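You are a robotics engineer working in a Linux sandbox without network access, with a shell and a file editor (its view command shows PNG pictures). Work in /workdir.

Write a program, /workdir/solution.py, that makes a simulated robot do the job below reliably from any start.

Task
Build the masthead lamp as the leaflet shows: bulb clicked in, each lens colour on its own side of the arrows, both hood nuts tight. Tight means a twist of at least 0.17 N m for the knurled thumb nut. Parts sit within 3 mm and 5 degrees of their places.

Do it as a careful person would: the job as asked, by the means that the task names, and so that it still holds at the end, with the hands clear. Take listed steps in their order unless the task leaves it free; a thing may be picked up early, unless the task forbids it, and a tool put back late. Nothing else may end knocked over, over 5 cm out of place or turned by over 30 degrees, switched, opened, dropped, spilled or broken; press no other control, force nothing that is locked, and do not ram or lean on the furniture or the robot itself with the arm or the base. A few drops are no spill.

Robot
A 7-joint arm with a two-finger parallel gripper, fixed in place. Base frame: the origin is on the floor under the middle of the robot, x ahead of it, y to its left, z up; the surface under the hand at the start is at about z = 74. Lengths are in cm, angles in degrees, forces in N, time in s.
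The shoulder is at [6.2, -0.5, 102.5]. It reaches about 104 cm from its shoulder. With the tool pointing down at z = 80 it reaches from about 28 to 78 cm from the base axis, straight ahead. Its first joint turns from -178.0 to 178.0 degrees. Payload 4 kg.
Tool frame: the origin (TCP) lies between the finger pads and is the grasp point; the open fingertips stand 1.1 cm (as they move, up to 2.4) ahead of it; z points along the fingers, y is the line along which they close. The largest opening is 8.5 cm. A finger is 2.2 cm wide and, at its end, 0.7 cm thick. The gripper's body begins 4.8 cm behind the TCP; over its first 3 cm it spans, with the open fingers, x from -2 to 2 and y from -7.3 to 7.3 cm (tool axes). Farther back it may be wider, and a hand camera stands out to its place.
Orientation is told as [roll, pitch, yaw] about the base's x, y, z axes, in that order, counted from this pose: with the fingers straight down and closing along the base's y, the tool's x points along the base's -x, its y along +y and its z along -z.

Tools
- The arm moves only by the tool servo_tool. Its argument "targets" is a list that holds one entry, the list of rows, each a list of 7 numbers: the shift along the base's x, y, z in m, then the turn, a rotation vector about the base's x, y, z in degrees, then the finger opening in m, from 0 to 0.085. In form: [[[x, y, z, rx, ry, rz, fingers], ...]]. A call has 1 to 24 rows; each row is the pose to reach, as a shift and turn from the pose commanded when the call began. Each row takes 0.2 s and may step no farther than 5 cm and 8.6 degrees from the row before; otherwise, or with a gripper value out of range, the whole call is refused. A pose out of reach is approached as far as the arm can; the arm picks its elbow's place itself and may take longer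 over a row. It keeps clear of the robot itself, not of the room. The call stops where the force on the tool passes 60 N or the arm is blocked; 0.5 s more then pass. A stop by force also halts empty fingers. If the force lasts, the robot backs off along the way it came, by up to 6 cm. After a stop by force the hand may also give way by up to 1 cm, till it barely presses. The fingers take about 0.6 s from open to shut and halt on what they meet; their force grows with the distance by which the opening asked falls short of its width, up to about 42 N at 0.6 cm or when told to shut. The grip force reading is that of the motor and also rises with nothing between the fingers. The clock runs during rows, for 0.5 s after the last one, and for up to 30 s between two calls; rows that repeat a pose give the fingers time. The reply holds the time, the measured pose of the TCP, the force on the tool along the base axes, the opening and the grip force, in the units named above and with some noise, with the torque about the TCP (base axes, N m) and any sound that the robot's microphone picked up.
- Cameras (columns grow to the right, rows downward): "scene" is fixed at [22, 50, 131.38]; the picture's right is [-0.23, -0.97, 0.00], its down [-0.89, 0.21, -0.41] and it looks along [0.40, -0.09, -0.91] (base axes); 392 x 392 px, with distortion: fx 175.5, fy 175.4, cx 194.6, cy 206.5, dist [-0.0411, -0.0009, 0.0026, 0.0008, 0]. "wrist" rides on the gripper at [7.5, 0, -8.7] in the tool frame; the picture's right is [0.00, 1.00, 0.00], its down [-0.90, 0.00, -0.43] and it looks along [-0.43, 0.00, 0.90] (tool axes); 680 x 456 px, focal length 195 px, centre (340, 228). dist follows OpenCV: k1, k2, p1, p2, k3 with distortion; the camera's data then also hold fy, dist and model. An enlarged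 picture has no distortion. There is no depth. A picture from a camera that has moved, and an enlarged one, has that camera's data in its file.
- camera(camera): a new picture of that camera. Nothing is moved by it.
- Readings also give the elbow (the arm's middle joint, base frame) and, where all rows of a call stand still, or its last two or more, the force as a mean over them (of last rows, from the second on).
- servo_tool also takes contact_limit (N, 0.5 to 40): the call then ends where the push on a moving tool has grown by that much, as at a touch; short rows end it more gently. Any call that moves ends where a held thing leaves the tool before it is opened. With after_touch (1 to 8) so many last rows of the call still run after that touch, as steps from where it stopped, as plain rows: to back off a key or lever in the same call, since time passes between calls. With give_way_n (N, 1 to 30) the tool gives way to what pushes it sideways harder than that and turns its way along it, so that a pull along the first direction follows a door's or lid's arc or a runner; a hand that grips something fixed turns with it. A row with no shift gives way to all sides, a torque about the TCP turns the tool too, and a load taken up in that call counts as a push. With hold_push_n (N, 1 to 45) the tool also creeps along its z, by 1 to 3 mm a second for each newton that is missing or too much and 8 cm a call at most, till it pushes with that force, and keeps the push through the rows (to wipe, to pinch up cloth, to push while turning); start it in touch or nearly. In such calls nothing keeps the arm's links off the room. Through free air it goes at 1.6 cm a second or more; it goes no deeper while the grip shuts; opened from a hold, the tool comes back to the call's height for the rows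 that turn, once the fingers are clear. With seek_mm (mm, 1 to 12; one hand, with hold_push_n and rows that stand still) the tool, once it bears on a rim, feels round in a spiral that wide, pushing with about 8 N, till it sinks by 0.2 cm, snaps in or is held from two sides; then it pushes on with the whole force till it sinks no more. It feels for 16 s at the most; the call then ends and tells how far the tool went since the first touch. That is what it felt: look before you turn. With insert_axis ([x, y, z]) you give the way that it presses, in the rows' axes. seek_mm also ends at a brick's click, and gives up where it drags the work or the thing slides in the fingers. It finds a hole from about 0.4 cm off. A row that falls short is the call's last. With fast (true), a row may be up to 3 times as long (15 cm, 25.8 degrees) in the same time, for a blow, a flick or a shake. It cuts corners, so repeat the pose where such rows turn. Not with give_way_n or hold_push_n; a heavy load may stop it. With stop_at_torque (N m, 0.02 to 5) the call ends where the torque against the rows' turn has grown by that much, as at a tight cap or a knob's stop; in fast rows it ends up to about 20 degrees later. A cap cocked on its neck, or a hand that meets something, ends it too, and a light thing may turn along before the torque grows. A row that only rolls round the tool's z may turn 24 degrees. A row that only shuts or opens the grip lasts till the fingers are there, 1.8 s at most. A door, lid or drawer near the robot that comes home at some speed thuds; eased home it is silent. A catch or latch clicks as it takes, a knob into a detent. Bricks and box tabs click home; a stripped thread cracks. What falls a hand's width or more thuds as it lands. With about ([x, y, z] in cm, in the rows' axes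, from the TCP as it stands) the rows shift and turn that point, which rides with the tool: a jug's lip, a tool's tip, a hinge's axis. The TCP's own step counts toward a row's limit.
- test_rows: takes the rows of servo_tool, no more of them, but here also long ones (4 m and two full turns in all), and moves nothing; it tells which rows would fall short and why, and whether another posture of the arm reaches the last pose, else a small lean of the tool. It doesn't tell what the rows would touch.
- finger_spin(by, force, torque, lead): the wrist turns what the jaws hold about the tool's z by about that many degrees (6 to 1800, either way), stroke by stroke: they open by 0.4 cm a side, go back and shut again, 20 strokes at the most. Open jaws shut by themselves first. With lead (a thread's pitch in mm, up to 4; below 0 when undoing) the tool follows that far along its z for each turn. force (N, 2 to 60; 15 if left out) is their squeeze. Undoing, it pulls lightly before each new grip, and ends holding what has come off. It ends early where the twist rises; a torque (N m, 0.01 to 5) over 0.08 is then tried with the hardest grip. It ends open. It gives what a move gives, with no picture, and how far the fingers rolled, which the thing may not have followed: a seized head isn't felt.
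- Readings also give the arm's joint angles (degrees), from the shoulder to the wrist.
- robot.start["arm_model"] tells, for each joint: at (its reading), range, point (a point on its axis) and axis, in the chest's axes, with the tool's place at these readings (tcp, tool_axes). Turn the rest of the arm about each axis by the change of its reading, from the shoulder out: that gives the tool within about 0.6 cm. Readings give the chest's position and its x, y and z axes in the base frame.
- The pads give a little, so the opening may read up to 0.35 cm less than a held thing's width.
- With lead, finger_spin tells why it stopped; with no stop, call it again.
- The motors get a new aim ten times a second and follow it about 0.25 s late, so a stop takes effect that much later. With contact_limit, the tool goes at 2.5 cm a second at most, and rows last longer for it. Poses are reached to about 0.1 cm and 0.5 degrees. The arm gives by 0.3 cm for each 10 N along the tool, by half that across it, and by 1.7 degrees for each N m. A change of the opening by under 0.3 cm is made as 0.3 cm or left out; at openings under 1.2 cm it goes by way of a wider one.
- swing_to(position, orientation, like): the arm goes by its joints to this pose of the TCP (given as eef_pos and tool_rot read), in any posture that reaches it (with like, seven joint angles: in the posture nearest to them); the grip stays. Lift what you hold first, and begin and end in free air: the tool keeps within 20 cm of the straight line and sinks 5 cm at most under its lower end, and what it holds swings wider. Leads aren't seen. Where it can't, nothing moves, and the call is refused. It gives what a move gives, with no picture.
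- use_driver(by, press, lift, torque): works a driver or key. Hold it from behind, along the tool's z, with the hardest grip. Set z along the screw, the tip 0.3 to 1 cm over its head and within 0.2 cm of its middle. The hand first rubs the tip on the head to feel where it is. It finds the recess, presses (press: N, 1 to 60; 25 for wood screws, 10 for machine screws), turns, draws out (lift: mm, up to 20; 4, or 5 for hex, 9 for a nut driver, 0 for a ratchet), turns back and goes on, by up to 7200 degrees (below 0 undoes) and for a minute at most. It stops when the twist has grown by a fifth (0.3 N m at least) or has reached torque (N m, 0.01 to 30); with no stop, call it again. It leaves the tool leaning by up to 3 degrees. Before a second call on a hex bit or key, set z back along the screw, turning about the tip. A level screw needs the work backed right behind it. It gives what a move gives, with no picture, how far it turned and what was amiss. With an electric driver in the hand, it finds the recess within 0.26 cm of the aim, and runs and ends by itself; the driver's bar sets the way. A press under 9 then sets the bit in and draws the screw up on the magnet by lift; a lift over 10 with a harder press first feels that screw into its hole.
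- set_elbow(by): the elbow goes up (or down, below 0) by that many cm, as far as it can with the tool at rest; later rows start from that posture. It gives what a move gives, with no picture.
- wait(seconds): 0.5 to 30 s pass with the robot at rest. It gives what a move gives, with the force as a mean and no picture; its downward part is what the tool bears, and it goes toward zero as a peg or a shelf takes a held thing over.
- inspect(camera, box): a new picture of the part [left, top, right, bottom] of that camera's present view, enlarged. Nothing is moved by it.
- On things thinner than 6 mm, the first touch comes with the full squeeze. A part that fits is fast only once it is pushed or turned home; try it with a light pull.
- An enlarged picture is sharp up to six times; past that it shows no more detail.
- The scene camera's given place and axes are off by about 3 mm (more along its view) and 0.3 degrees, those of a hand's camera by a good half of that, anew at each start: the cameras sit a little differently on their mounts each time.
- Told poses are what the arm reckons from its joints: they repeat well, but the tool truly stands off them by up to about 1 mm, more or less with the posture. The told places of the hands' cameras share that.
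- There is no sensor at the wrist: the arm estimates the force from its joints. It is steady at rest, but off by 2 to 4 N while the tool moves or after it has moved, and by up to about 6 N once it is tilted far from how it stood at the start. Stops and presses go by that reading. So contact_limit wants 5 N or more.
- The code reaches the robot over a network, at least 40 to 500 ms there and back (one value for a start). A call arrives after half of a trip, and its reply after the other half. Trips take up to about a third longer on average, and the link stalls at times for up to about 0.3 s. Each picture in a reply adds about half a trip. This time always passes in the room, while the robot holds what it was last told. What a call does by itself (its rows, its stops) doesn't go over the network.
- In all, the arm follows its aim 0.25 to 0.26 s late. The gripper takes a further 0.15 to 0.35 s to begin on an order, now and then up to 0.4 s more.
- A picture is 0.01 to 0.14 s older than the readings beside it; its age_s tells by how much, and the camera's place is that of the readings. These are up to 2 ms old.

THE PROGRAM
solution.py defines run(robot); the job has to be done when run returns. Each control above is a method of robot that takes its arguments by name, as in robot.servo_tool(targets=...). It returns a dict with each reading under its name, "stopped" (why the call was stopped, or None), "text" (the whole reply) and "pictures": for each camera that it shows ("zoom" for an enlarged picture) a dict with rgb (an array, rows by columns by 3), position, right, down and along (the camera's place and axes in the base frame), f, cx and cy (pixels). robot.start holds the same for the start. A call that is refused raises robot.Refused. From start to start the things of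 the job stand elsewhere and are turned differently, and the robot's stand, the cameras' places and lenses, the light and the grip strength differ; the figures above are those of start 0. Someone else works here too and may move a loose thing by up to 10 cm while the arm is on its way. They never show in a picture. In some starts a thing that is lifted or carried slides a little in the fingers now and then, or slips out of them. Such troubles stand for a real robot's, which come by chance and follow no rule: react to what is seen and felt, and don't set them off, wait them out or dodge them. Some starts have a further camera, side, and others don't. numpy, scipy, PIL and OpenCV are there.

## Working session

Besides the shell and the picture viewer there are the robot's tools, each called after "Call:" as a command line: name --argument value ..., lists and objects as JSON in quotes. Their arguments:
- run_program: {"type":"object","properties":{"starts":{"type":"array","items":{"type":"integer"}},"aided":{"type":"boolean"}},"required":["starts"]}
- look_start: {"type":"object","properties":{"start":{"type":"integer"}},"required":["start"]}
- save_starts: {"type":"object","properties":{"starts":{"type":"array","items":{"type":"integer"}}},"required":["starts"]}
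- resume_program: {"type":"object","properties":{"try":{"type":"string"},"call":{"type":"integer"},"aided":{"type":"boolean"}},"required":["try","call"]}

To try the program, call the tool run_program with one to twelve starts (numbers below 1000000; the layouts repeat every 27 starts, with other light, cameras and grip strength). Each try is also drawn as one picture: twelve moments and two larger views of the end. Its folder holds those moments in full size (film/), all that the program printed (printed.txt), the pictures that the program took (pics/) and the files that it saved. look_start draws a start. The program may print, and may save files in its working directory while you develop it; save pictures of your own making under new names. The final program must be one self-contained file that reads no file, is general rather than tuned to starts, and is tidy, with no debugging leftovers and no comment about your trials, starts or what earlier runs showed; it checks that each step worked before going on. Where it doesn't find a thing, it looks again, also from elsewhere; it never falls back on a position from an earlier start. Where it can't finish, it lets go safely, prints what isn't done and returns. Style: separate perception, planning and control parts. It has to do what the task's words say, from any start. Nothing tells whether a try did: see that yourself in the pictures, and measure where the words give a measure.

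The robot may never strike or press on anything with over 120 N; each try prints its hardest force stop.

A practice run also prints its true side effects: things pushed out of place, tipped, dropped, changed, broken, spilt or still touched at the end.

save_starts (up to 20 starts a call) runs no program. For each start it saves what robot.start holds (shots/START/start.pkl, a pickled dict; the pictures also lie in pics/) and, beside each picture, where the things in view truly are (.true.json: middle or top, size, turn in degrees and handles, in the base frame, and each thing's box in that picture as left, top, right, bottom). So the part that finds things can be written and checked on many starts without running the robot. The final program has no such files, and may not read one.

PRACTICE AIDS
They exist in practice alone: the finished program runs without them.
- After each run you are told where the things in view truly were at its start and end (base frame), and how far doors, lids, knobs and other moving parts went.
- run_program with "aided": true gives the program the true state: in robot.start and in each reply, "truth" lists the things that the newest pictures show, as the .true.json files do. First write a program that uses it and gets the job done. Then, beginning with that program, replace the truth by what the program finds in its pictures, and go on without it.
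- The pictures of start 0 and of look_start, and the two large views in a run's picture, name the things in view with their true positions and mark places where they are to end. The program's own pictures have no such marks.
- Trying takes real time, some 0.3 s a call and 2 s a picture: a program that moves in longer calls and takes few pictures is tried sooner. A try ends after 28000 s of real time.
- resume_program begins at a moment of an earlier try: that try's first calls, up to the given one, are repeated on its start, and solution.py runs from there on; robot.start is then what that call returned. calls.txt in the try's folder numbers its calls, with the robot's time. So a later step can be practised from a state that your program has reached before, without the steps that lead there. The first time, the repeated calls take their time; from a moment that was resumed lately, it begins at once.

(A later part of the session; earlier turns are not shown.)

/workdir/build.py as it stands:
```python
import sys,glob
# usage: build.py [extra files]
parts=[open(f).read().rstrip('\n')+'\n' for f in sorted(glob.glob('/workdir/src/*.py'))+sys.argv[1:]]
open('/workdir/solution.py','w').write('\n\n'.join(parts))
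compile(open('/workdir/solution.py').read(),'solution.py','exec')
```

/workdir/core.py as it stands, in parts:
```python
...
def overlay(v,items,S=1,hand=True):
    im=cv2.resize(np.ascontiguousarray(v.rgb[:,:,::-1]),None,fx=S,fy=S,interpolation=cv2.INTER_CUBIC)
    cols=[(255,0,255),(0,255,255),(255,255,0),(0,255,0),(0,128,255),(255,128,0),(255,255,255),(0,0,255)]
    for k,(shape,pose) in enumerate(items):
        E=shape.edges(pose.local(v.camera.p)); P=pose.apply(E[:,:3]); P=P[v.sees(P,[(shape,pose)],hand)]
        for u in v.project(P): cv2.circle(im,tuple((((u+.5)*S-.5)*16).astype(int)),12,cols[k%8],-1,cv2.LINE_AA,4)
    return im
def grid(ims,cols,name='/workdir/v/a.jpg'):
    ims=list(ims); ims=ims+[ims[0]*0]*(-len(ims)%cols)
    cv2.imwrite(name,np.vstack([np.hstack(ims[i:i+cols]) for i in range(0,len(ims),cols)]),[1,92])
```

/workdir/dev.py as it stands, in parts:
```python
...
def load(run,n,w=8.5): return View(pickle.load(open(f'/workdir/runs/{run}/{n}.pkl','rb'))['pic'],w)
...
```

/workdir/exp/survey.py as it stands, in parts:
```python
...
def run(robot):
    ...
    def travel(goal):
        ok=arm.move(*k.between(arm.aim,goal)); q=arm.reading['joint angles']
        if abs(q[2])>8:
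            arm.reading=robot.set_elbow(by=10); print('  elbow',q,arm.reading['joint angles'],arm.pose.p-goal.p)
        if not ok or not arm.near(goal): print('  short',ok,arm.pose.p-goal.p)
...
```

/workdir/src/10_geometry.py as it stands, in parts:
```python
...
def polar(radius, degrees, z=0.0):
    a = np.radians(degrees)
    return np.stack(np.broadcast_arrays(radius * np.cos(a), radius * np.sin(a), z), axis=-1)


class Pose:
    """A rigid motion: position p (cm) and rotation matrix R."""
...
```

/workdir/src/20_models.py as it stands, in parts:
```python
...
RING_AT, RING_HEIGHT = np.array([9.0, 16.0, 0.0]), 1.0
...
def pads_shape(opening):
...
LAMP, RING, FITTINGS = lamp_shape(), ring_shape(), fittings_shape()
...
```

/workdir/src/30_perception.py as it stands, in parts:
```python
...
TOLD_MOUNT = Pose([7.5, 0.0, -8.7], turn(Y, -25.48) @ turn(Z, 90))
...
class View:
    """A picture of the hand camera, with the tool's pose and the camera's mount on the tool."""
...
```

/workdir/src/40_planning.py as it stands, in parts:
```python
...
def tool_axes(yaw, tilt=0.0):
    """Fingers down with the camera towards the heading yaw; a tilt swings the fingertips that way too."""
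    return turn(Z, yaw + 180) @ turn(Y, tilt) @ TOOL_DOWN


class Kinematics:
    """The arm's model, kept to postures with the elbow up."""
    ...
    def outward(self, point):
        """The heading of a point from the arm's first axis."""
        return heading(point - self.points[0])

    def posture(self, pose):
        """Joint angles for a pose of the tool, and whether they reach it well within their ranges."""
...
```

Call:
run_program --starts '[0,16]' --aided true

```text
start 0: the program ran to its end; ended at 53 s after 31 calls; force stops 0; side effects: none; picture: runs/008_start0/film.png
truly, at the start (base frame, cm): red sector lens middle [81.2, 20.8, 78.2], turned 141.0 degrees; green sector lens middle [19.4, 63.4, 78.2], turned -88.0 degrees; white sector lens middle [24.5, 41.7, 78.2], turned -117.0 degrees; lamp hood middle [65.6, 14.6, 76.8], turned -55.0 degrees; masthead bulb middle [47.6, 20.3, 76.3], turned 34.0 degrees; knurled thumb nut middle [31.4, 31.7, 75.9], turned 146.0 degrees; knurled thumb nut middle [17.7, 49.8, 75.9], turned 95.0 degrees; masthead lamp base middle [48.4, 41.4, 81.1], turned -45.0 degrees; lamp work board middle [46.3, 39.3, 75.1], turned -45.0 degrees
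truly, at the end (base frame, cm): red sector lens middle [81.2, 20.8, 78.2], turned 141.0 degrees; green sector lens middle [19.4, 63.4, 78.2], turned -88.0 degrees; white sector lens middle [24.5, 41.7, 78.2], turned -117.0 degrees; lamp hood middle [65.6, 14.6, 76.8], turned -55.0 degrees; masthead bulb middle [47.6, 20.3, 76.3], turned 34.0 degrees; knurled thumb nut middle [31.4, 31.7, 75.9], turned 146.0 degrees; knurled thumb nut middle [17.7, 49.8, 75.9], turned 95.0 degrees; masthead lamp base middle [48.4, 41.4, 81.1], turned -45.0 degrees; lamp work board middle [46.3, 39.3, 75.1], turned -45.0 degrees
True [9.9, 10.4, -26.1, 82.5, 4.6, 88.0, 144.3]
swing True [14.1, -1.4, -16.4, 96.1, -0.4, 70.3, 0.8] 11.0
lamp 0.8212631344611063 396 [48.57 41.52 75.09] -135.14226060949235
  elbow [36.0, 44.7, -18.3, 59.3, 13.0, 77.8, -52.5] [42.3, 43.4, -3.9, 59.7, 2.7, 77.0, -46.4] [ 0.    0.01 -0.01]
  elbow [33.7, 45.4, -23.8, 59.3, 17.3, 78.2, 35.0] [38.1, 44.1, -13.6, 59.6, 9.8, 77.2, 39.1] [-0.03  0.03  0.02]
  elbow [29.7, 47.3, -33.9, 59.0, 24.5, 79.9, 120.4] [39.0, 43.9, -11.3, 59.5, 7.9, 77.2, 130.3] [0.   0.01 0.03]
  elbow [56.7, 29.0, 20.3, 83.5, -10.6, 69.2, 9.2] [56.7, 29.0, 20.3, 83.4, -10.5, 69.2, 9.4] [ 0.01 -0.04 -0.03]
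calib [-0.11  0.04 -0.15] [-0.06  0.12  0.21] 0.8047908828222342 [48.43 41.37 75.18] -135.3114934003918 [0.8912799563756791, 0.8723249749069707] 0.25899744033813477
  elbow [76.1, 35.2, 18.7, 55.4, -10.6, 90.7, -16.5] [76.0, 35.1, 18.7, 55.5, -10.7, 90.6, -16.3] [ 0.02  0.   -0.02]
  elbow [55.9, 28.5, 21.3, 67.0, -10.3, 86.0, 8.3] [56.0, 28.6, 21.4, 66.9, -10.2, 86.1, 8.2] [ 0.02  0.01 -0.02]
  elbow [30.3, 36.0, 21.0, 54.2, -12.5, 91.6, 31.2] [30.4, 35.9, 21.1, 54.4, -12.4, 91.4, 31.1] [-0.02 -0.01 -0.01]
53.0

start 16: the program ran to its end; ended at 50 s after 29 calls; force stops 0; side effects: none; picture: runs/008_start16/film.png
truly, at the start (base frame, cm): red sector lens middle [31.9, -16.1, 78.2], turned 127.0 degrees; green sector lens middle [37.0, 32.8, 78.2], turned -151.0 degrees; white sector lens middle [45.6, 17.8, 78.2], turned 104.0 degrees; lamp hood middle [36.1, -31.8, 76.8], turned 119.0 degrees; masthead bulb middle [37.2, 7.0, 76.2], turned 39.0 degrees; knurled thumb nut middle [45.3, 37.3, 75.9], turned 12.0 degrees; knurled thumb nut middle [36.3, 0.6, 75.9], turned -158.0 degrees; masthead lamp base middle [48.5, 0.0, 81.1], turned -90.0 degrees; lamp work board middle [45.5, 0.0, 75.1], turned -90.0 degrees; masthead lamp leaflet middle [74.8, -8.1, 87.3], turned -94.0 degrees
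truly, at the end (base frame, cm): red sector lens middle [31.9, -16.1, 78.2], turned 127.0 degrees; green sector lens middle [37.0, 32.8, 78.2], turned -151.0 degrees; white sector lens middle [45.6, 17.8, 78.2], turned 104.0 degrees; lamp hood middle [36.1, -31.8, 76.8], turned 119.0 degrees; masthead bulb middle [37.2, 7.0, 76.2], turned 39.0 degrees; knurled thumb nut middle [45.3, 37.3, 75.9], turned 12.0 degrees; knurled thumb nut middle [36.3, 0.6, 75.9], turned -158.0 degrees; masthead lamp base middle [48.5, 0.0, 81.1], turned -90.0 degrees; lamp work board middle [45.5, 0.0, 75.1], turned -90.0 degrees; masthead lamp leaflet middle [74.8, -8.1, 87.3], turned -94.0 degrees
True [125.1, -42.0, 72.7, 84.5, 41.6, 105.6, 135.4]
swing True [9.0, -2.2, 9.7, 97.0, 0.4, 70.1, -0.4] 9.7
lamp 0.7443763961301895 396 [48.25 -0.08 75.28] 179.84513953237567
  elbow [16.9, 21.5, 23.5, 99.5, -9.6, 61.0, -125.4] [16.8, 21.4, 23.4, 99.5, -9.6, 61.0, -125.2] [ 0.02 -0.01  0.05]
  elbow [-11.1, 21.6, -15.0, 98.7, 6.4, 60.3, 39.0] [-11.1, 21.6, -14.9, 98.7, 6.4, 60.3, 38.8] [-0.02  0.01  0.02]
  elbow [-25.8, 25.0, -35.9, 98.1, 16.2, 62.0, 119.7] [-19.5, 23.2, -26.6, 98.2, 11.5, 61.1, 124.0] [ 0.02 -0.01  0.03]
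calib [ 0.27 -0.01  0.05] [-0.01 -0.07  0.11] 0.7990357025300574 [48.49 -0.07 75.17] 179.85623917822073 [0.8640169540719879, 0.8758699113304673] 0.2748384475708008
  elbow [21.2, 14.8, -14.7, 86.9, 3.9, 78.9, -36.4] [21.1, 14.7, -14.7, 87.0, 3.8, 78.9, -36.2] [ 0.01 -0.07 -0.  ]
  elbow [-25.8, 13.8, 9.3, 87.8, -2.3, 78.7, 35.1] [-25.7, 13.8, 9.3, 87.8, -2.2, 78.7, 35.0] [-0.03 -0.01 -0.03]
49.6
```

```bash
cd /workdir; sed -i 's/if abs(q\[2\])>8:/if abs(q[2])>60:/' exp/survey.py; python3 build.py exp/survey.py; cat > t3.py <<'EOF'
from core import *
def unpk(d):
    v=View(dict(position=[0,0,0],right=X,down=Y,along=Z,f=d['f'],cx=d['c'][0]+.5,cy=d['c'][1]+.5,rgb=d['rgb']),TOLD_MOUNT,d['w'])
    v.tool=Pose(*d['tool']); v.camera=Pose(*d['cam']); return v
if __name__=='__main__':
    ims=[]
    for r in ('008_start0','008_start16'):
        d=pickle.load(open(f'runs/{r}/survey.pkl','rb')); L=Pose(*d['lamp'])
        ims+=[overlay(unpk(v),[(LAMP,L),(RING,L@Pose(RING_AT))]) for v in d['survey']]
    ims+=[overlay(unpk(d['views'][0]),[(LAMP,L)])]+[overlay(v,[(pads_shape(v.opening),v.tool)],hand=False) for v in map(unpk,d['pads'])]
    grid(ims,3)
EOF
python3 t3.py
```

```text
(no output)
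```

View /workdir/v/a.jpg

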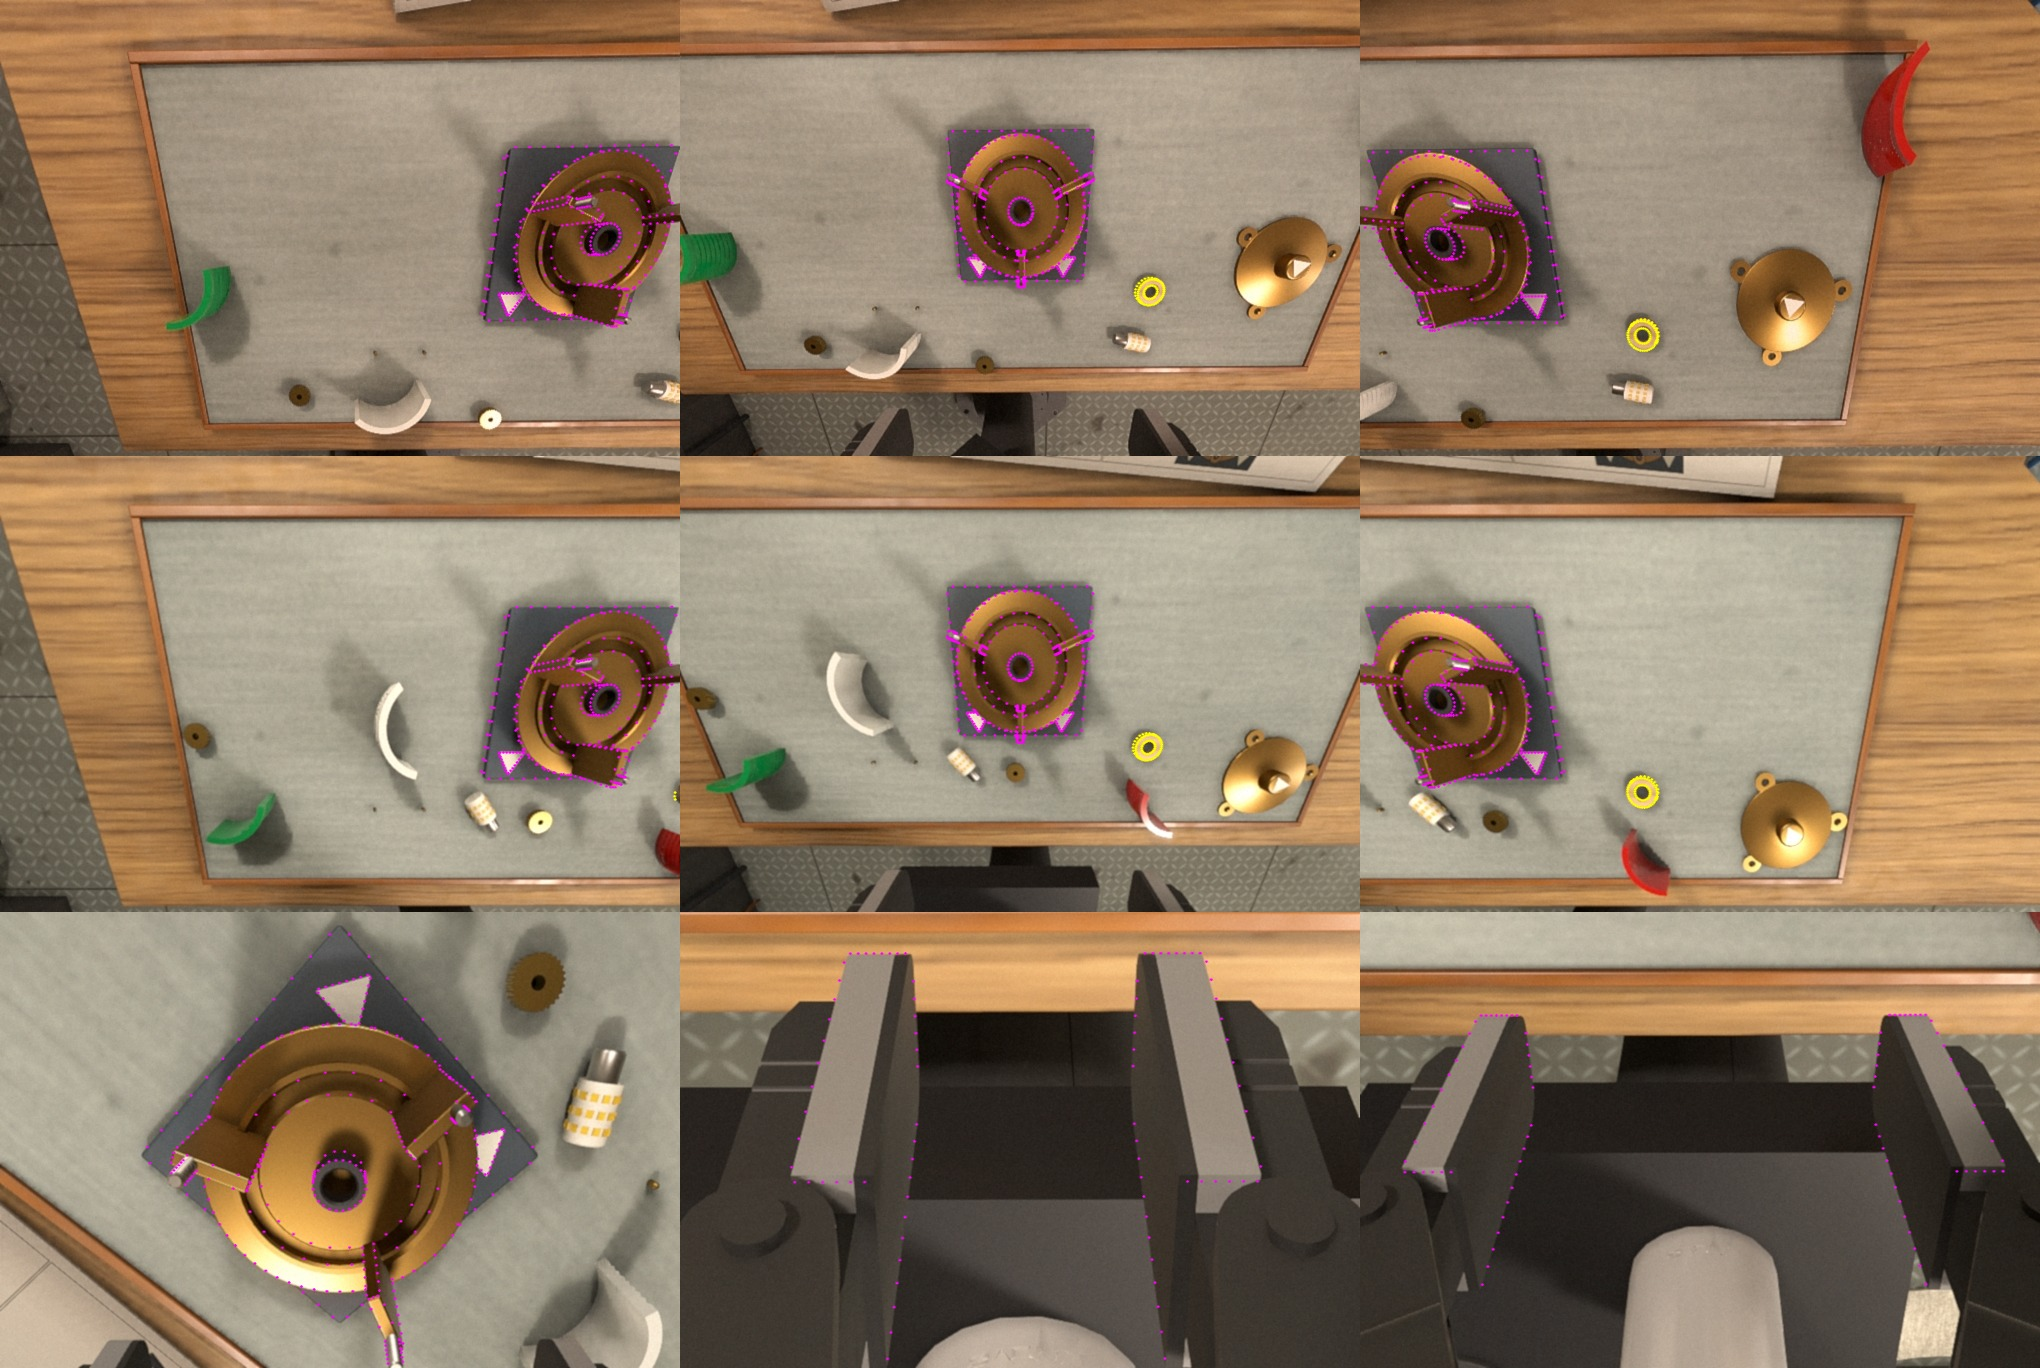

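Call:
run_program --starts '[2,3,6,7,13,15,19,20,22,26]' --aided true

```text
start 2: the program ran to its end; ended at 46 s after 25 calls; force stops 0; side effects: none; picture: runs/009_start2/film.png
truly, at the start (base frame, cm): red sector lens middle [57.8, 34.0, 78.2], turned 51.0 degrees; green sector lens middle [10.0, 58.1, 78.2], turned 42.0 degrees; white sector lens middle [20.9, 68.4, 78.2], turned -78.0 degrees; lamp hood middle [53.8, 19.0, 76.8], turned -155.0 degrees; masthead bulb middle [25.3, 44.0, 76.2], turned 97.0 degrees; knurled thumb nut middle [30.0, 39.4, 75.9], turned 58.0 degrees; knurled thumb nut middle [25.5, 58.6, 75.9], turned -120.0 degrees
truly, at the end (base frame, cm): red sector lens middle [57.8, 34.0, 78.2], turned 51.0 degrees; green sector lens middle [10.0, 58.1, 78.2], turned 42.0 degrees; white sector lens middle [20.9, 68.4, 78.2], turned -78.0 degrees; lamp hood middle [53.8, 19.0, 76.8], turned -155.0 degrees; masthead bulb middle [25.3, 44.0, 76.2], turned 97.0 degrees; knurled thumb nut middle [30.0, 39.4, 75.9], turned 58.0 degrees; knurled thumb nut middle [25.5, 58.6, 75.9], turned -120.0 degrees; masthead lamp base middle [41.3, 48.5, 81.1], turned -45.0 degrees; lamp work board middle [39.2, 46.3, 75.1], turned -45.0 degrees
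True [81.9, 9.6, -14.2, 82.6, 2.4, 88.0, 84.0]
swing True [80.8, -1.5, -12.1, 96.3, -0.6, 70.2, 0.8] 7.6
lamp 0.7137113263054964 386 [41.54 48.49 75.15] -135.05617485280632
calib [-0.08  0.07  0.21] [-0.01  0.1   0.05] 0.8272531115055912 [41.33 48.43 75.21] -134.9793382500583 [0.8133470123492678, 0.8421252204824821] 0.3388192653656006
45.7

start 3: the program ran to its end; ended at 55 s after 25 calls; force stops 0; side effects: none; picture: runs/009_start3/film.png
truly, at the start (base frame, cm): red sector lens middle [65.5, 30.0, 78.2], turned 155.0 degrees; green sector lens middle [10.8, 68.4, 78.2], turned 84.0 degrees; white sector lens middle [17.8, 73.8, 78.2], turned -142.0 degrees; lamp hood middle [52.2, 23.5, 76.8], turned 130.0 degrees; masthead bulb middle [41.0, 32.1, 76.2], turned 131.0 degrees; knurled thumb nut middle [22.2, 65.5, 75.9], turned 173.0 degrees; knurled thumb nut middle [8.0, 60.0, 75.9], turned 115.0 degrees
truly, at the end (base frame, cm): red sector lens middle [65.5, 30.0, 78.2], turned 155.0 degrees; green sector lens middle [10.8, 68.4, 78.2], turned 84.0 degrees; white sector lens middle [17.8, 73.8, 78.2], turned -142.0 degrees; lamp hood middle [52.2, 23.5, 76.8], turned 130.0 degrees; masthead bulb middle [41.0, 32.1, 76.2], turned 131.0 degrees; knurled thumb nut middle [22.2, 65.5, 75.9], turned 173.0 degrees; knurled thumb nut middle [8.0, 60.0, 75.9], turned 115.0 degrees; masthead lamp base middle [41.3, 48.5, 81.1], turned -45.0 degrees; lamp work board middle [39.2, 46.3, 75.1], turned -45.0 degrees
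True [81.7, 9.0, -1.9, 83.0, 0.3, 88.0, 96.4]
swing True [81.8, -1.8, -1.6, 96.6, 0.1, 70.1, 0.1] 8.5
lamp 0.7736395256886655 392 [41.35 48.6  74.75] -135.1477285178706
calib [ 0.15  0.11 -0.28] [-0.04 -0.19  0.03] 0.8231166531500733 [41.31 48.49 75.22] -135.00343675170225 [0.8739202224533696, 0.8724170383245197] 0.18610787391662598
54.6

start 6: the program ran to its end; ended at 45 s after 24 calls; force stops 0; side effects: none; picture: runs/009_start6/film.png
truly, at the start (base frame, cm): red sector lens middle [52.5, -35.1, 78.2], turned 110.0 degrees; green sector lens middle [51.5, 22.6, 78.2], turned 40.0 degrees; white sector lens middle [32.0, 15.8, 78.2], turned 152.0 degrees; lamp hood middle [37.4, -34.0, 76.8], turned 177.0 degrees; masthead bulb middle [37.8, -41.1, 76.3], turned 78.0 degrees; knurled thumb nut middle [29.5, -0.7, 75.9], turned 73.0 degrees; knurled thumb nut middle [37.4, 23.5, 75.9], turned 54.0 degrees; masthead lamp base middle [48.5, -5.0, 81.1], turned -90.0 degrees; lamp work board middle [45.5, -5.0, 75.1], turned -90.0 degrees; masthead lamp leaflet middle [77.3, -1.2, 87.3], turned -97.0 degrees
truly, at the end (base frame, cm): red sector lens middle [52.5, -35.1, 78.2], turned 110.0 degrees; green sector lens middle [51.5, 22.6, 78.2], turned 40.0 degrees; white sector lens middle [32.0, 15.8, 78.2], turned 152.0 degrees; lamp hood middle [37.4, -34.0, 76.8], turned 177.0 degrees; masthead bulb middle [37.8, -41.1, 76.3], turned 78.0 degrees; knurled thumb nut middle [29.5, -0.7, 75.9], turned 73.0 degrees; knurled thumb nut middle [37.4, 23.5, 75.9], turned 54.0 degrees; masthead lamp base middle [48.5, -5.0, 81.1], turned -90.0 degrees; lamp work board middle [45.5, -5.0, 75.1], turned -90.0 degrees
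True [21.2, 10.4, 50.1, 84.6, -8.0, 88.3, -151.3]
swing True [-16.3, -1.8, 2.9, 96.7, -0.2, 70.2, 0.1] 10.9
lamp 0.8143268402188281 389 [48.57 -4.96 75.46] -179.8743724536075
calib [-0.12  0.04  0.19] [0.08 0.15 0.09] 0.818704956063321 [48.58 -4.97 75.22] -179.88297392496008 [0.8621297898139317, 0.8794826685509232] 0.23417186737060547
44.6

start 7: the program ran to its end; ended at 3 s after 2 calls; force stops 0; side effects: none; picture: runs/009_start7/film.png
truly, at the start (base frame, cm): red sector lens middle [70.9, 13.4, 78.2], turned -42.0 degrees; green sector lens middle [27.6, 31.0, 78.2], turned 81.0 degrees; white sector lens middle [24.8, 44.6, 78.2], turned -140.0 degrees; lamp hood middle [57.7, 4.2, 76.8], turned 130.0 degrees; masthead bulb middle [32.6, 42.0, 76.2], turned -105.0 degrees; knurled thumb nut middle [19.1, 31.5, 75.9], turned 27.0 degrees; knurled thumb nut middle [14.9, 46.3, 75.9], turned 159.0 degrees
truly, at the end (base frame, cm): red sector lens middle [70.9, 13.4, 78.2], turned -42.0 degrees; green sector lens middle [27.6, 31.0, 78.2], turned 81.0 degrees; white sector lens middle [24.8, 44.6, 78.2], turned -140.0 degrees; lamp hood middle [57.7, 4.2, 76.8], turned 130.0 degrees; masthead bulb middle [32.6, 42.0, 76.2], turned -105.0 degrees; knurled thumb nut middle [19.1, 31.5, 75.9], turned 27.0 degrees; knurled thumb nut middle [14.9, 46.3, 75.9], turned 159.0 degrees
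True [69.1, 10.8, -30.5, 82.5, 5.6, 87.9, 80.7]
swing False [69.1, 10.8, -30.5, 82.5, 5.6, 87.9, 80.7] 2.6

start 13: the program ran to its end; ended at 52 s after 25 calls; force stops 0; side effects: none; picture: runs/009_start13/film.png
truly, at the start (base frame, cm): red sector lens middle [47.5, 7.2, 78.2], turned -160.0 degrees; green sector lens middle [14.3, 46.2, 78.2], turned 10.0 degrees; white sector lens middle [26.7, 43.7, 78.2], turned -43.0 degrees; lamp hood middle [61.9, -1.1, 76.8], turned 94.0 degrees; masthead bulb middle [50.4, 17.7, 76.2], turned 8.0 degrees; knurled thumb nut middle [40.7, 14.8, 75.9], turned 84.0 degrees; knurled thumb nut middle [24.7, 24.1, 75.9], turned 82.0 degrees; masthead lamp base middle [44.9, 30.8, 81.1], turned -45.0 degrees; lamp work board middle [42.8, 28.7, 75.1], turned -45.0 degrees
truly, at the end (base frame, cm): red sector lens middle [47.5, 7.2, 78.2], turned -160.0 degrees; green sector lens middle [14.3, 46.2, 78.2], turned 10.0 degrees; white sector lens middle [26.7, 43.7, 78.2], turned -43.0 degrees; lamp hood middle [61.9, -1.1, 76.8], turned 94.0 degrees; masthead bulb middle [50.4, 17.7, 76.2], turned 8.0 degrees; knurled thumb nut middle [40.7, 14.8, 75.9], turned 84.0 degrees; knurled thumb nut middle [24.7, 24.1, 75.9], turned 82.0 degrees; masthead lamp base middle [44.9, 30.8, 81.1], turned -45.0 degrees; lamp work board middle [42.8, 28.7, 75.1], turned -45.0 degrees
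True [-47.9, 36.5, -96.9, 81.6, 37.1, 100.6, 137.3]
swing True [-9.9, -1.5, -13.0, 96.2, -0.3, 70.2, 0.5] 10.2
lamp 0.8302363539645737 391 [45.02 31.01 75.22] -134.70316447972758
  elbow [3.2, 49.7, -72.3, 82.4, 47.4, 81.8, 98.0] [27.0, 31.5, -18.5, 83.4, 10.5, 66.7, 126.4] [-0.03 -0.    0.02]
calib [-0.07  0.08 -0.02] [-0.04 -0.1   0.28] 0.8326477716589983 [44.92 30.81 75.23] -135.2158988901144 [0.808016244138356, 0.8219757807882694] 0.19738101959228516
51.4

start 15: the program ran to its end; ended at 47 s after 25 calls; force stops 0; side effects: none; picture: runs/009_start15/film.png
truly, at the start (base frame, cm): red sector lens middle [70.3, 26.5, 78.2], turned 126.0 degrees; green sector lens middle [18.2, 63.0, 78.2], turned 59.0 degrees; white sector lens middle [21.9, 69.6, 78.2], turned -148.0 degrees; lamp hood middle [53.8, 20.1, 76.8], turned -20.0 degrees; masthead bulb middle [48.2, 34.9, 76.2], turned -110.0 degrees; knurled thumb nut middle [25.9, 46.8, 75.9], turned 93.0 degrees; knurled thumb nut middle [30.8, 36.1, 75.9], turned -153.0 degrees
truly, at the end (base frame, cm): red sector lens middle [70.3, 26.5, 78.2], turned 126.0 degrees; green sector lens middle [18.2, 63.0, 78.2], turned 59.0 degrees; white sector lens middle [21.9, 69.6, 78.2], turned -148.0 degrees; lamp hood middle [53.8, 20.1, 76.8], turned -20.0 degrees; masthead bulb middle [48.2, 34.9, 76.2], turned -110.0 degrees; knurled thumb nut middle [25.9, 46.8, 75.9], turned 93.0 degrees; knurled thumb nut middle [30.8, 36.1, 75.9], turned -153.0 degrees; masthead lamp base middle [41.3, 48.5, 81.1], turned -45.0 degrees; lamp work board middle [39.2, 46.3, 75.1], turned -45.0 degrees
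True [102.6, 8.8, 9.0, 83.3, -1.4, 88.0, 86.5]
swing True [102.3, -2.0, 6.8, 96.8, 0.4, 70.2, -0.2] 7.8
lamp 0.7748388797185939 384 [41.64 48.52 75.2 ] -135.36972203751426
calib [-0.22 -0.02  0.01] [0.1  0.07 0.11] 0.836920950078673 [41.36 48.47 75.17] -135.29271269671457 [0.8758193244352938, 0.8745852300552748] 0.23447155952453613
47.0

start 19: the program ran to its end; ended at 45 s after 25 calls; force stops 0; side effects: none; picture: runs/009_start19/film.png
truly, at the start (base frame, cm): red sector lens middle [47.0, 40.0, 78.2], turned 84.0 degrees; green sector lens middle [6.5, 66.2, 78.2], turned 60.0 degrees; white sector lens middle [23.8, 61.3, 78.2], turned -159.0 degrees; lamp hood middle [47.8, 22.2, 76.8], turned 16.0 degrees; masthead bulb middle [16.8, 52.3, 76.2], turned -126.0 degrees; knurled thumb nut middle [17.9, 73.9, 75.9], turned -60.0 degrees; knurled thumb nut middle [14.0, 71.1, 75.9], turned -57.0 degrees; masthead lamp base middle [37.8, 52.0, 81.1], turned -45.0 degrees; lamp work board middle [35.7, 49.9, 75.1], turned -45.0 degrees
truly, at the end (base frame, cm): red sector lens middle [47.0, 40.0, 78.2], turned 84.0 degrees; green sector lens middle [6.5, 66.2, 78.2], turned 60.0 degrees; white sector lens middle [23.8, 61.3, 78.2], turned -159.0 degrees; lamp hood middle [47.8, 22.2, 76.8], turned 16.0 degrees; masthead bulb middle [16.8, 52.3, 76.2], turned -126.0 degrees; knurled thumb nut middle [17.9, 73.9, 75.9], turned -60.0 degrees; knurled thumb nut middle [14.0, 71.1, 75.9], turned -57.0 degrees; masthead lamp base middle [37.8, 52.0, 81.1], turned -45.0 degrees; lamp work board middle [35.7, 49.9, 75.1], turned -45.0 degrees; masthead lamp leaflet middle [62.6, 63.7, 87.3], turned -43.0 degrees
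True [72.9, 8.9, -1.7, 83.2, 0.3, 87.8, 105.3]
swing True [73.5, -1.8, -0.8, 96.6, -0.2, 70.3, 0.5] 8.6
lamp 0.7275635745241543 399 [38.39 51.65 75.28] -135.29474507169837
calib [-0.05  0.07  0.33] [ 0.33 -0.17 -0.18] 0.37377178200118627 [38.17 51.83 75.05] -134.92378779421816 [0.4413824494542944, 0.3395170588703096] 0.17943263053894043
45.2

start 20: the program ran to its end; ended at 43 s after 24 calls; force stops 0; side effects: none; picture: runs/009_start20/film.png
truly, at the start (base frame, cm): red sector lens middle [76.6, 18.1, 78.2], turned -27.0 degrees; green sector lens middle [15.5, 57.5, 78.2], turned 36.0 degrees; white sector lens middle [24.8, 62.1, 78.2], turned -130.0 degrees; lamp hood middle [57.3, 9.5, 76.8], turned -20.0 degrees; masthead bulb middle [22.2, 35.8, 76.2], turned -82.0 degrees; knurled thumb nut middle [11.8, 46.7, 75.9], turned 157.0 degrees; knurled thumb nut middle [40.1, 18.5, 75.9], turned 96.0 degrees
truly, at the end (base frame, cm): red sector lens middle [76.6, 18.1, 78.2], turned -27.0 degrees; green sector lens middle [15.5, 57.5, 78.2], turned 36.0 degrees; white sector lens middle [24.8, 62.1, 78.2], turned -130.0 degrees; lamp hood middle [57.3, 9.5, 76.8], turned -20.0 degrees; masthead bulb middle [22.2, 35.8, 76.2], turned -82.0 degrees; knurled thumb nut middle [11.8, 46.7, 75.9], turned 157.0 degrees; knurled thumb nut middle [40.1, 18.5, 75.9], turned 96.0 degrees; masthead lamp base middle [44.9, 37.8, 81.1], turned -45.0 degrees; lamp work board middle [42.8, 35.7, 75.1], turned -45.0 degrees; masthead lamp leaflet middle [67.6, 53.3, 87.3], turned -43.0 degrees
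True [121.8, -39.1, 75.8, 84.8, 39.1, 102.8, 140.3]
swing True [6.3, -2.0, 8.7, 96.8, 0.2, 70.4, -0.1] 9.9
lamp 0.7597911300217299 380 [44.86 37.86 75.19] -134.72352700650677
calib [ 0.02 -0.    0.11] [0.03 0.05 0.04] 0.8031786360476145 [44.93 37.86 75.14] -135.0186375919918 [0.790681951636279, 0.81243854847773] 0.3021559715270996
43.2

start 22: the program ran to its end; ended at 45 s after 24 calls; force stops 0; side effects: none; picture: runs/009_start22/film.png
truly, at the start (base frame, cm): red sector lens middle [76.1, 26.5, 78.2], turned 155.0 degrees; green sector lens middle [17.8, 53.7, 78.2], turned -128.0 degrees; white sector lens middle [35.9, 53.0, 78.2], turned 177.0 degrees; lamp hood middle [67.8, 16.9, 76.8], turned -54.0 degrees; masthead bulb middle [47.3, 31.6, 76.2], turned 102.0 degrees; knurled thumb nut middle [27.8, 44.1, 75.9], turned -139.0 degrees; knurled thumb nut middle [38.0, 38.9, 75.9], turned 79.0 degrees; masthead lamp base middle [52.0, 44.9, 81.1], turned -45.0 degrees; lamp work board middle [49.8, 42.8, 75.1], turned -45.0 degrees; masthead lamp leaflet middle [70.6, 61.6, 87.3], turned -46.0 degrees
truly, at the end (base frame, cm): red sector lens middle [76.1, 26.5, 78.2], turned 155.0 degrees; green sector lens middle [17.8, 53.7, 78.2], turned -128.0 degrees; white sector lens middle [35.9, 53.0, 78.2], turned 177.0 degrees; lamp hood middle [67.8, 16.9, 76.8], turned -54.0 degrees; masthead bulb middle [47.3, 31.6, 76.2], turned 102.0 degrees; knurled thumb nut middle [27.8, 44.1, 75.9], turned -139.0 degrees; knurled thumb nut middle [38.0, 38.9, 75.9], turned 79.0 degrees; masthead lamp base middle [52.0, 44.9, 81.1], turned -45.0 degrees; lamp work board middle [49.8, 42.8, 75.1], turned -45.0 degrees
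True [23.4, 9.6, -15.7, 82.7, 2.6, 87.9, 141.0]
swing True [26.4, -1.6, -9.5, 96.4, -0.4, 70.1, 0.6] 10.8
lamp 0.8004408845271944 397 [52.17 45.06 75.17] -134.95033956368437
calib [-0.1  -0.12  0.06] [-0.13 -0.01 -0.13] 0.812571888665309 [52.   44.92 75.1 ] -134.8981081972347 [0.8582319860982975, 0.844063307847279] 0.18237829208374023
44.3

start 26: the program ran to its end; ended at 1 s after 2 calls; force stops 0; side effects: none; picture: runs/009_start26/film.png
truly, at the start (base frame, cm): red sector lens middle [41.4, 32.7, 78.2], turned 142.0 degrees; green sector lens middle [7.0, 43.4, 78.2], turned -119.0 degrees; white sector lens middle [13.0, 69.8, 78.2], turned 40.0 degrees; lamp hood middle [43.9, 20.0, 76.8], turned 35.0 degrees; masthead bulb middle [27.7, 33.2, 76.2], turned 164.0 degrees; knurled thumb nut middle [0.3, 68.3, 75.9], turned -120.0 degrees; knurled thumb nut middle [6.3, 66.9, 75.9], turned 176.0 degrees
truly, at the end (base frame, cm): red sector lens middle [41.4, 32.7, 78.2], turned 142.0 degrees; green sector lens middle [7.0, 43.4, 78.2], turned -119.0 degrees; white sector lens middle [13.0, 69.8, 78.2], turned 40.0 degrees; lamp hood middle [43.9, 20.0, 76.8], turned 35.0 degrees; masthead bulb middle [27.7, 33.2, 76.2], turned 164.0 degrees; knurled thumb nut middle [0.3, 68.3, 75.9], turned -120.0 degrees; knurled thumb nut middle [6.3, 66.9, 75.9], turned 176.0 degrees
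True [95.6, 9.1, -5.4, 82.9, 0.9, 88.0, 79.2]
swing False [95.6, 9.1, -5.4, 82.9, 0.9, 88.0, 79.2] 1.0
```

```bash
cd /workdir; cat > t4.py <<'EOF'
from t3 import *
d=pickle.load(open(f'runs/009_start19/survey.pkl','rb')); L=Pose(*d['lamp'])
ims=[overlay(unpk(v),[(LAMP,L)]) for v in d['views']]+[overlay(v,[(pads_shape(v.opening),v.tool)],hand=False) for v in map(unpk,d['pads'])]
grid(ims,3)
for s in (7,26):
    d=pickle.load(open(f'shots/{s}/start.pkl','rb')); k=Kinematics(d); out=k.outward(np.array(d['eef_pos']))
    print(k.posture(Pose(k.points[0]*[1,1,0]+polar(38,out,112),tool_axes(out,15))))
EOF
python3 t4.py; cat runs/009_start7/calls.txt
```

```text
(array([93.34, -1.83,  0.  , 96.68, -0.07, 70.15,  0.27]), True)
(array([99.92, -1.83,  0.  , 96.65, -0.07, 70.18,  0.26]), True)
1 2.6 s servo_tool
```

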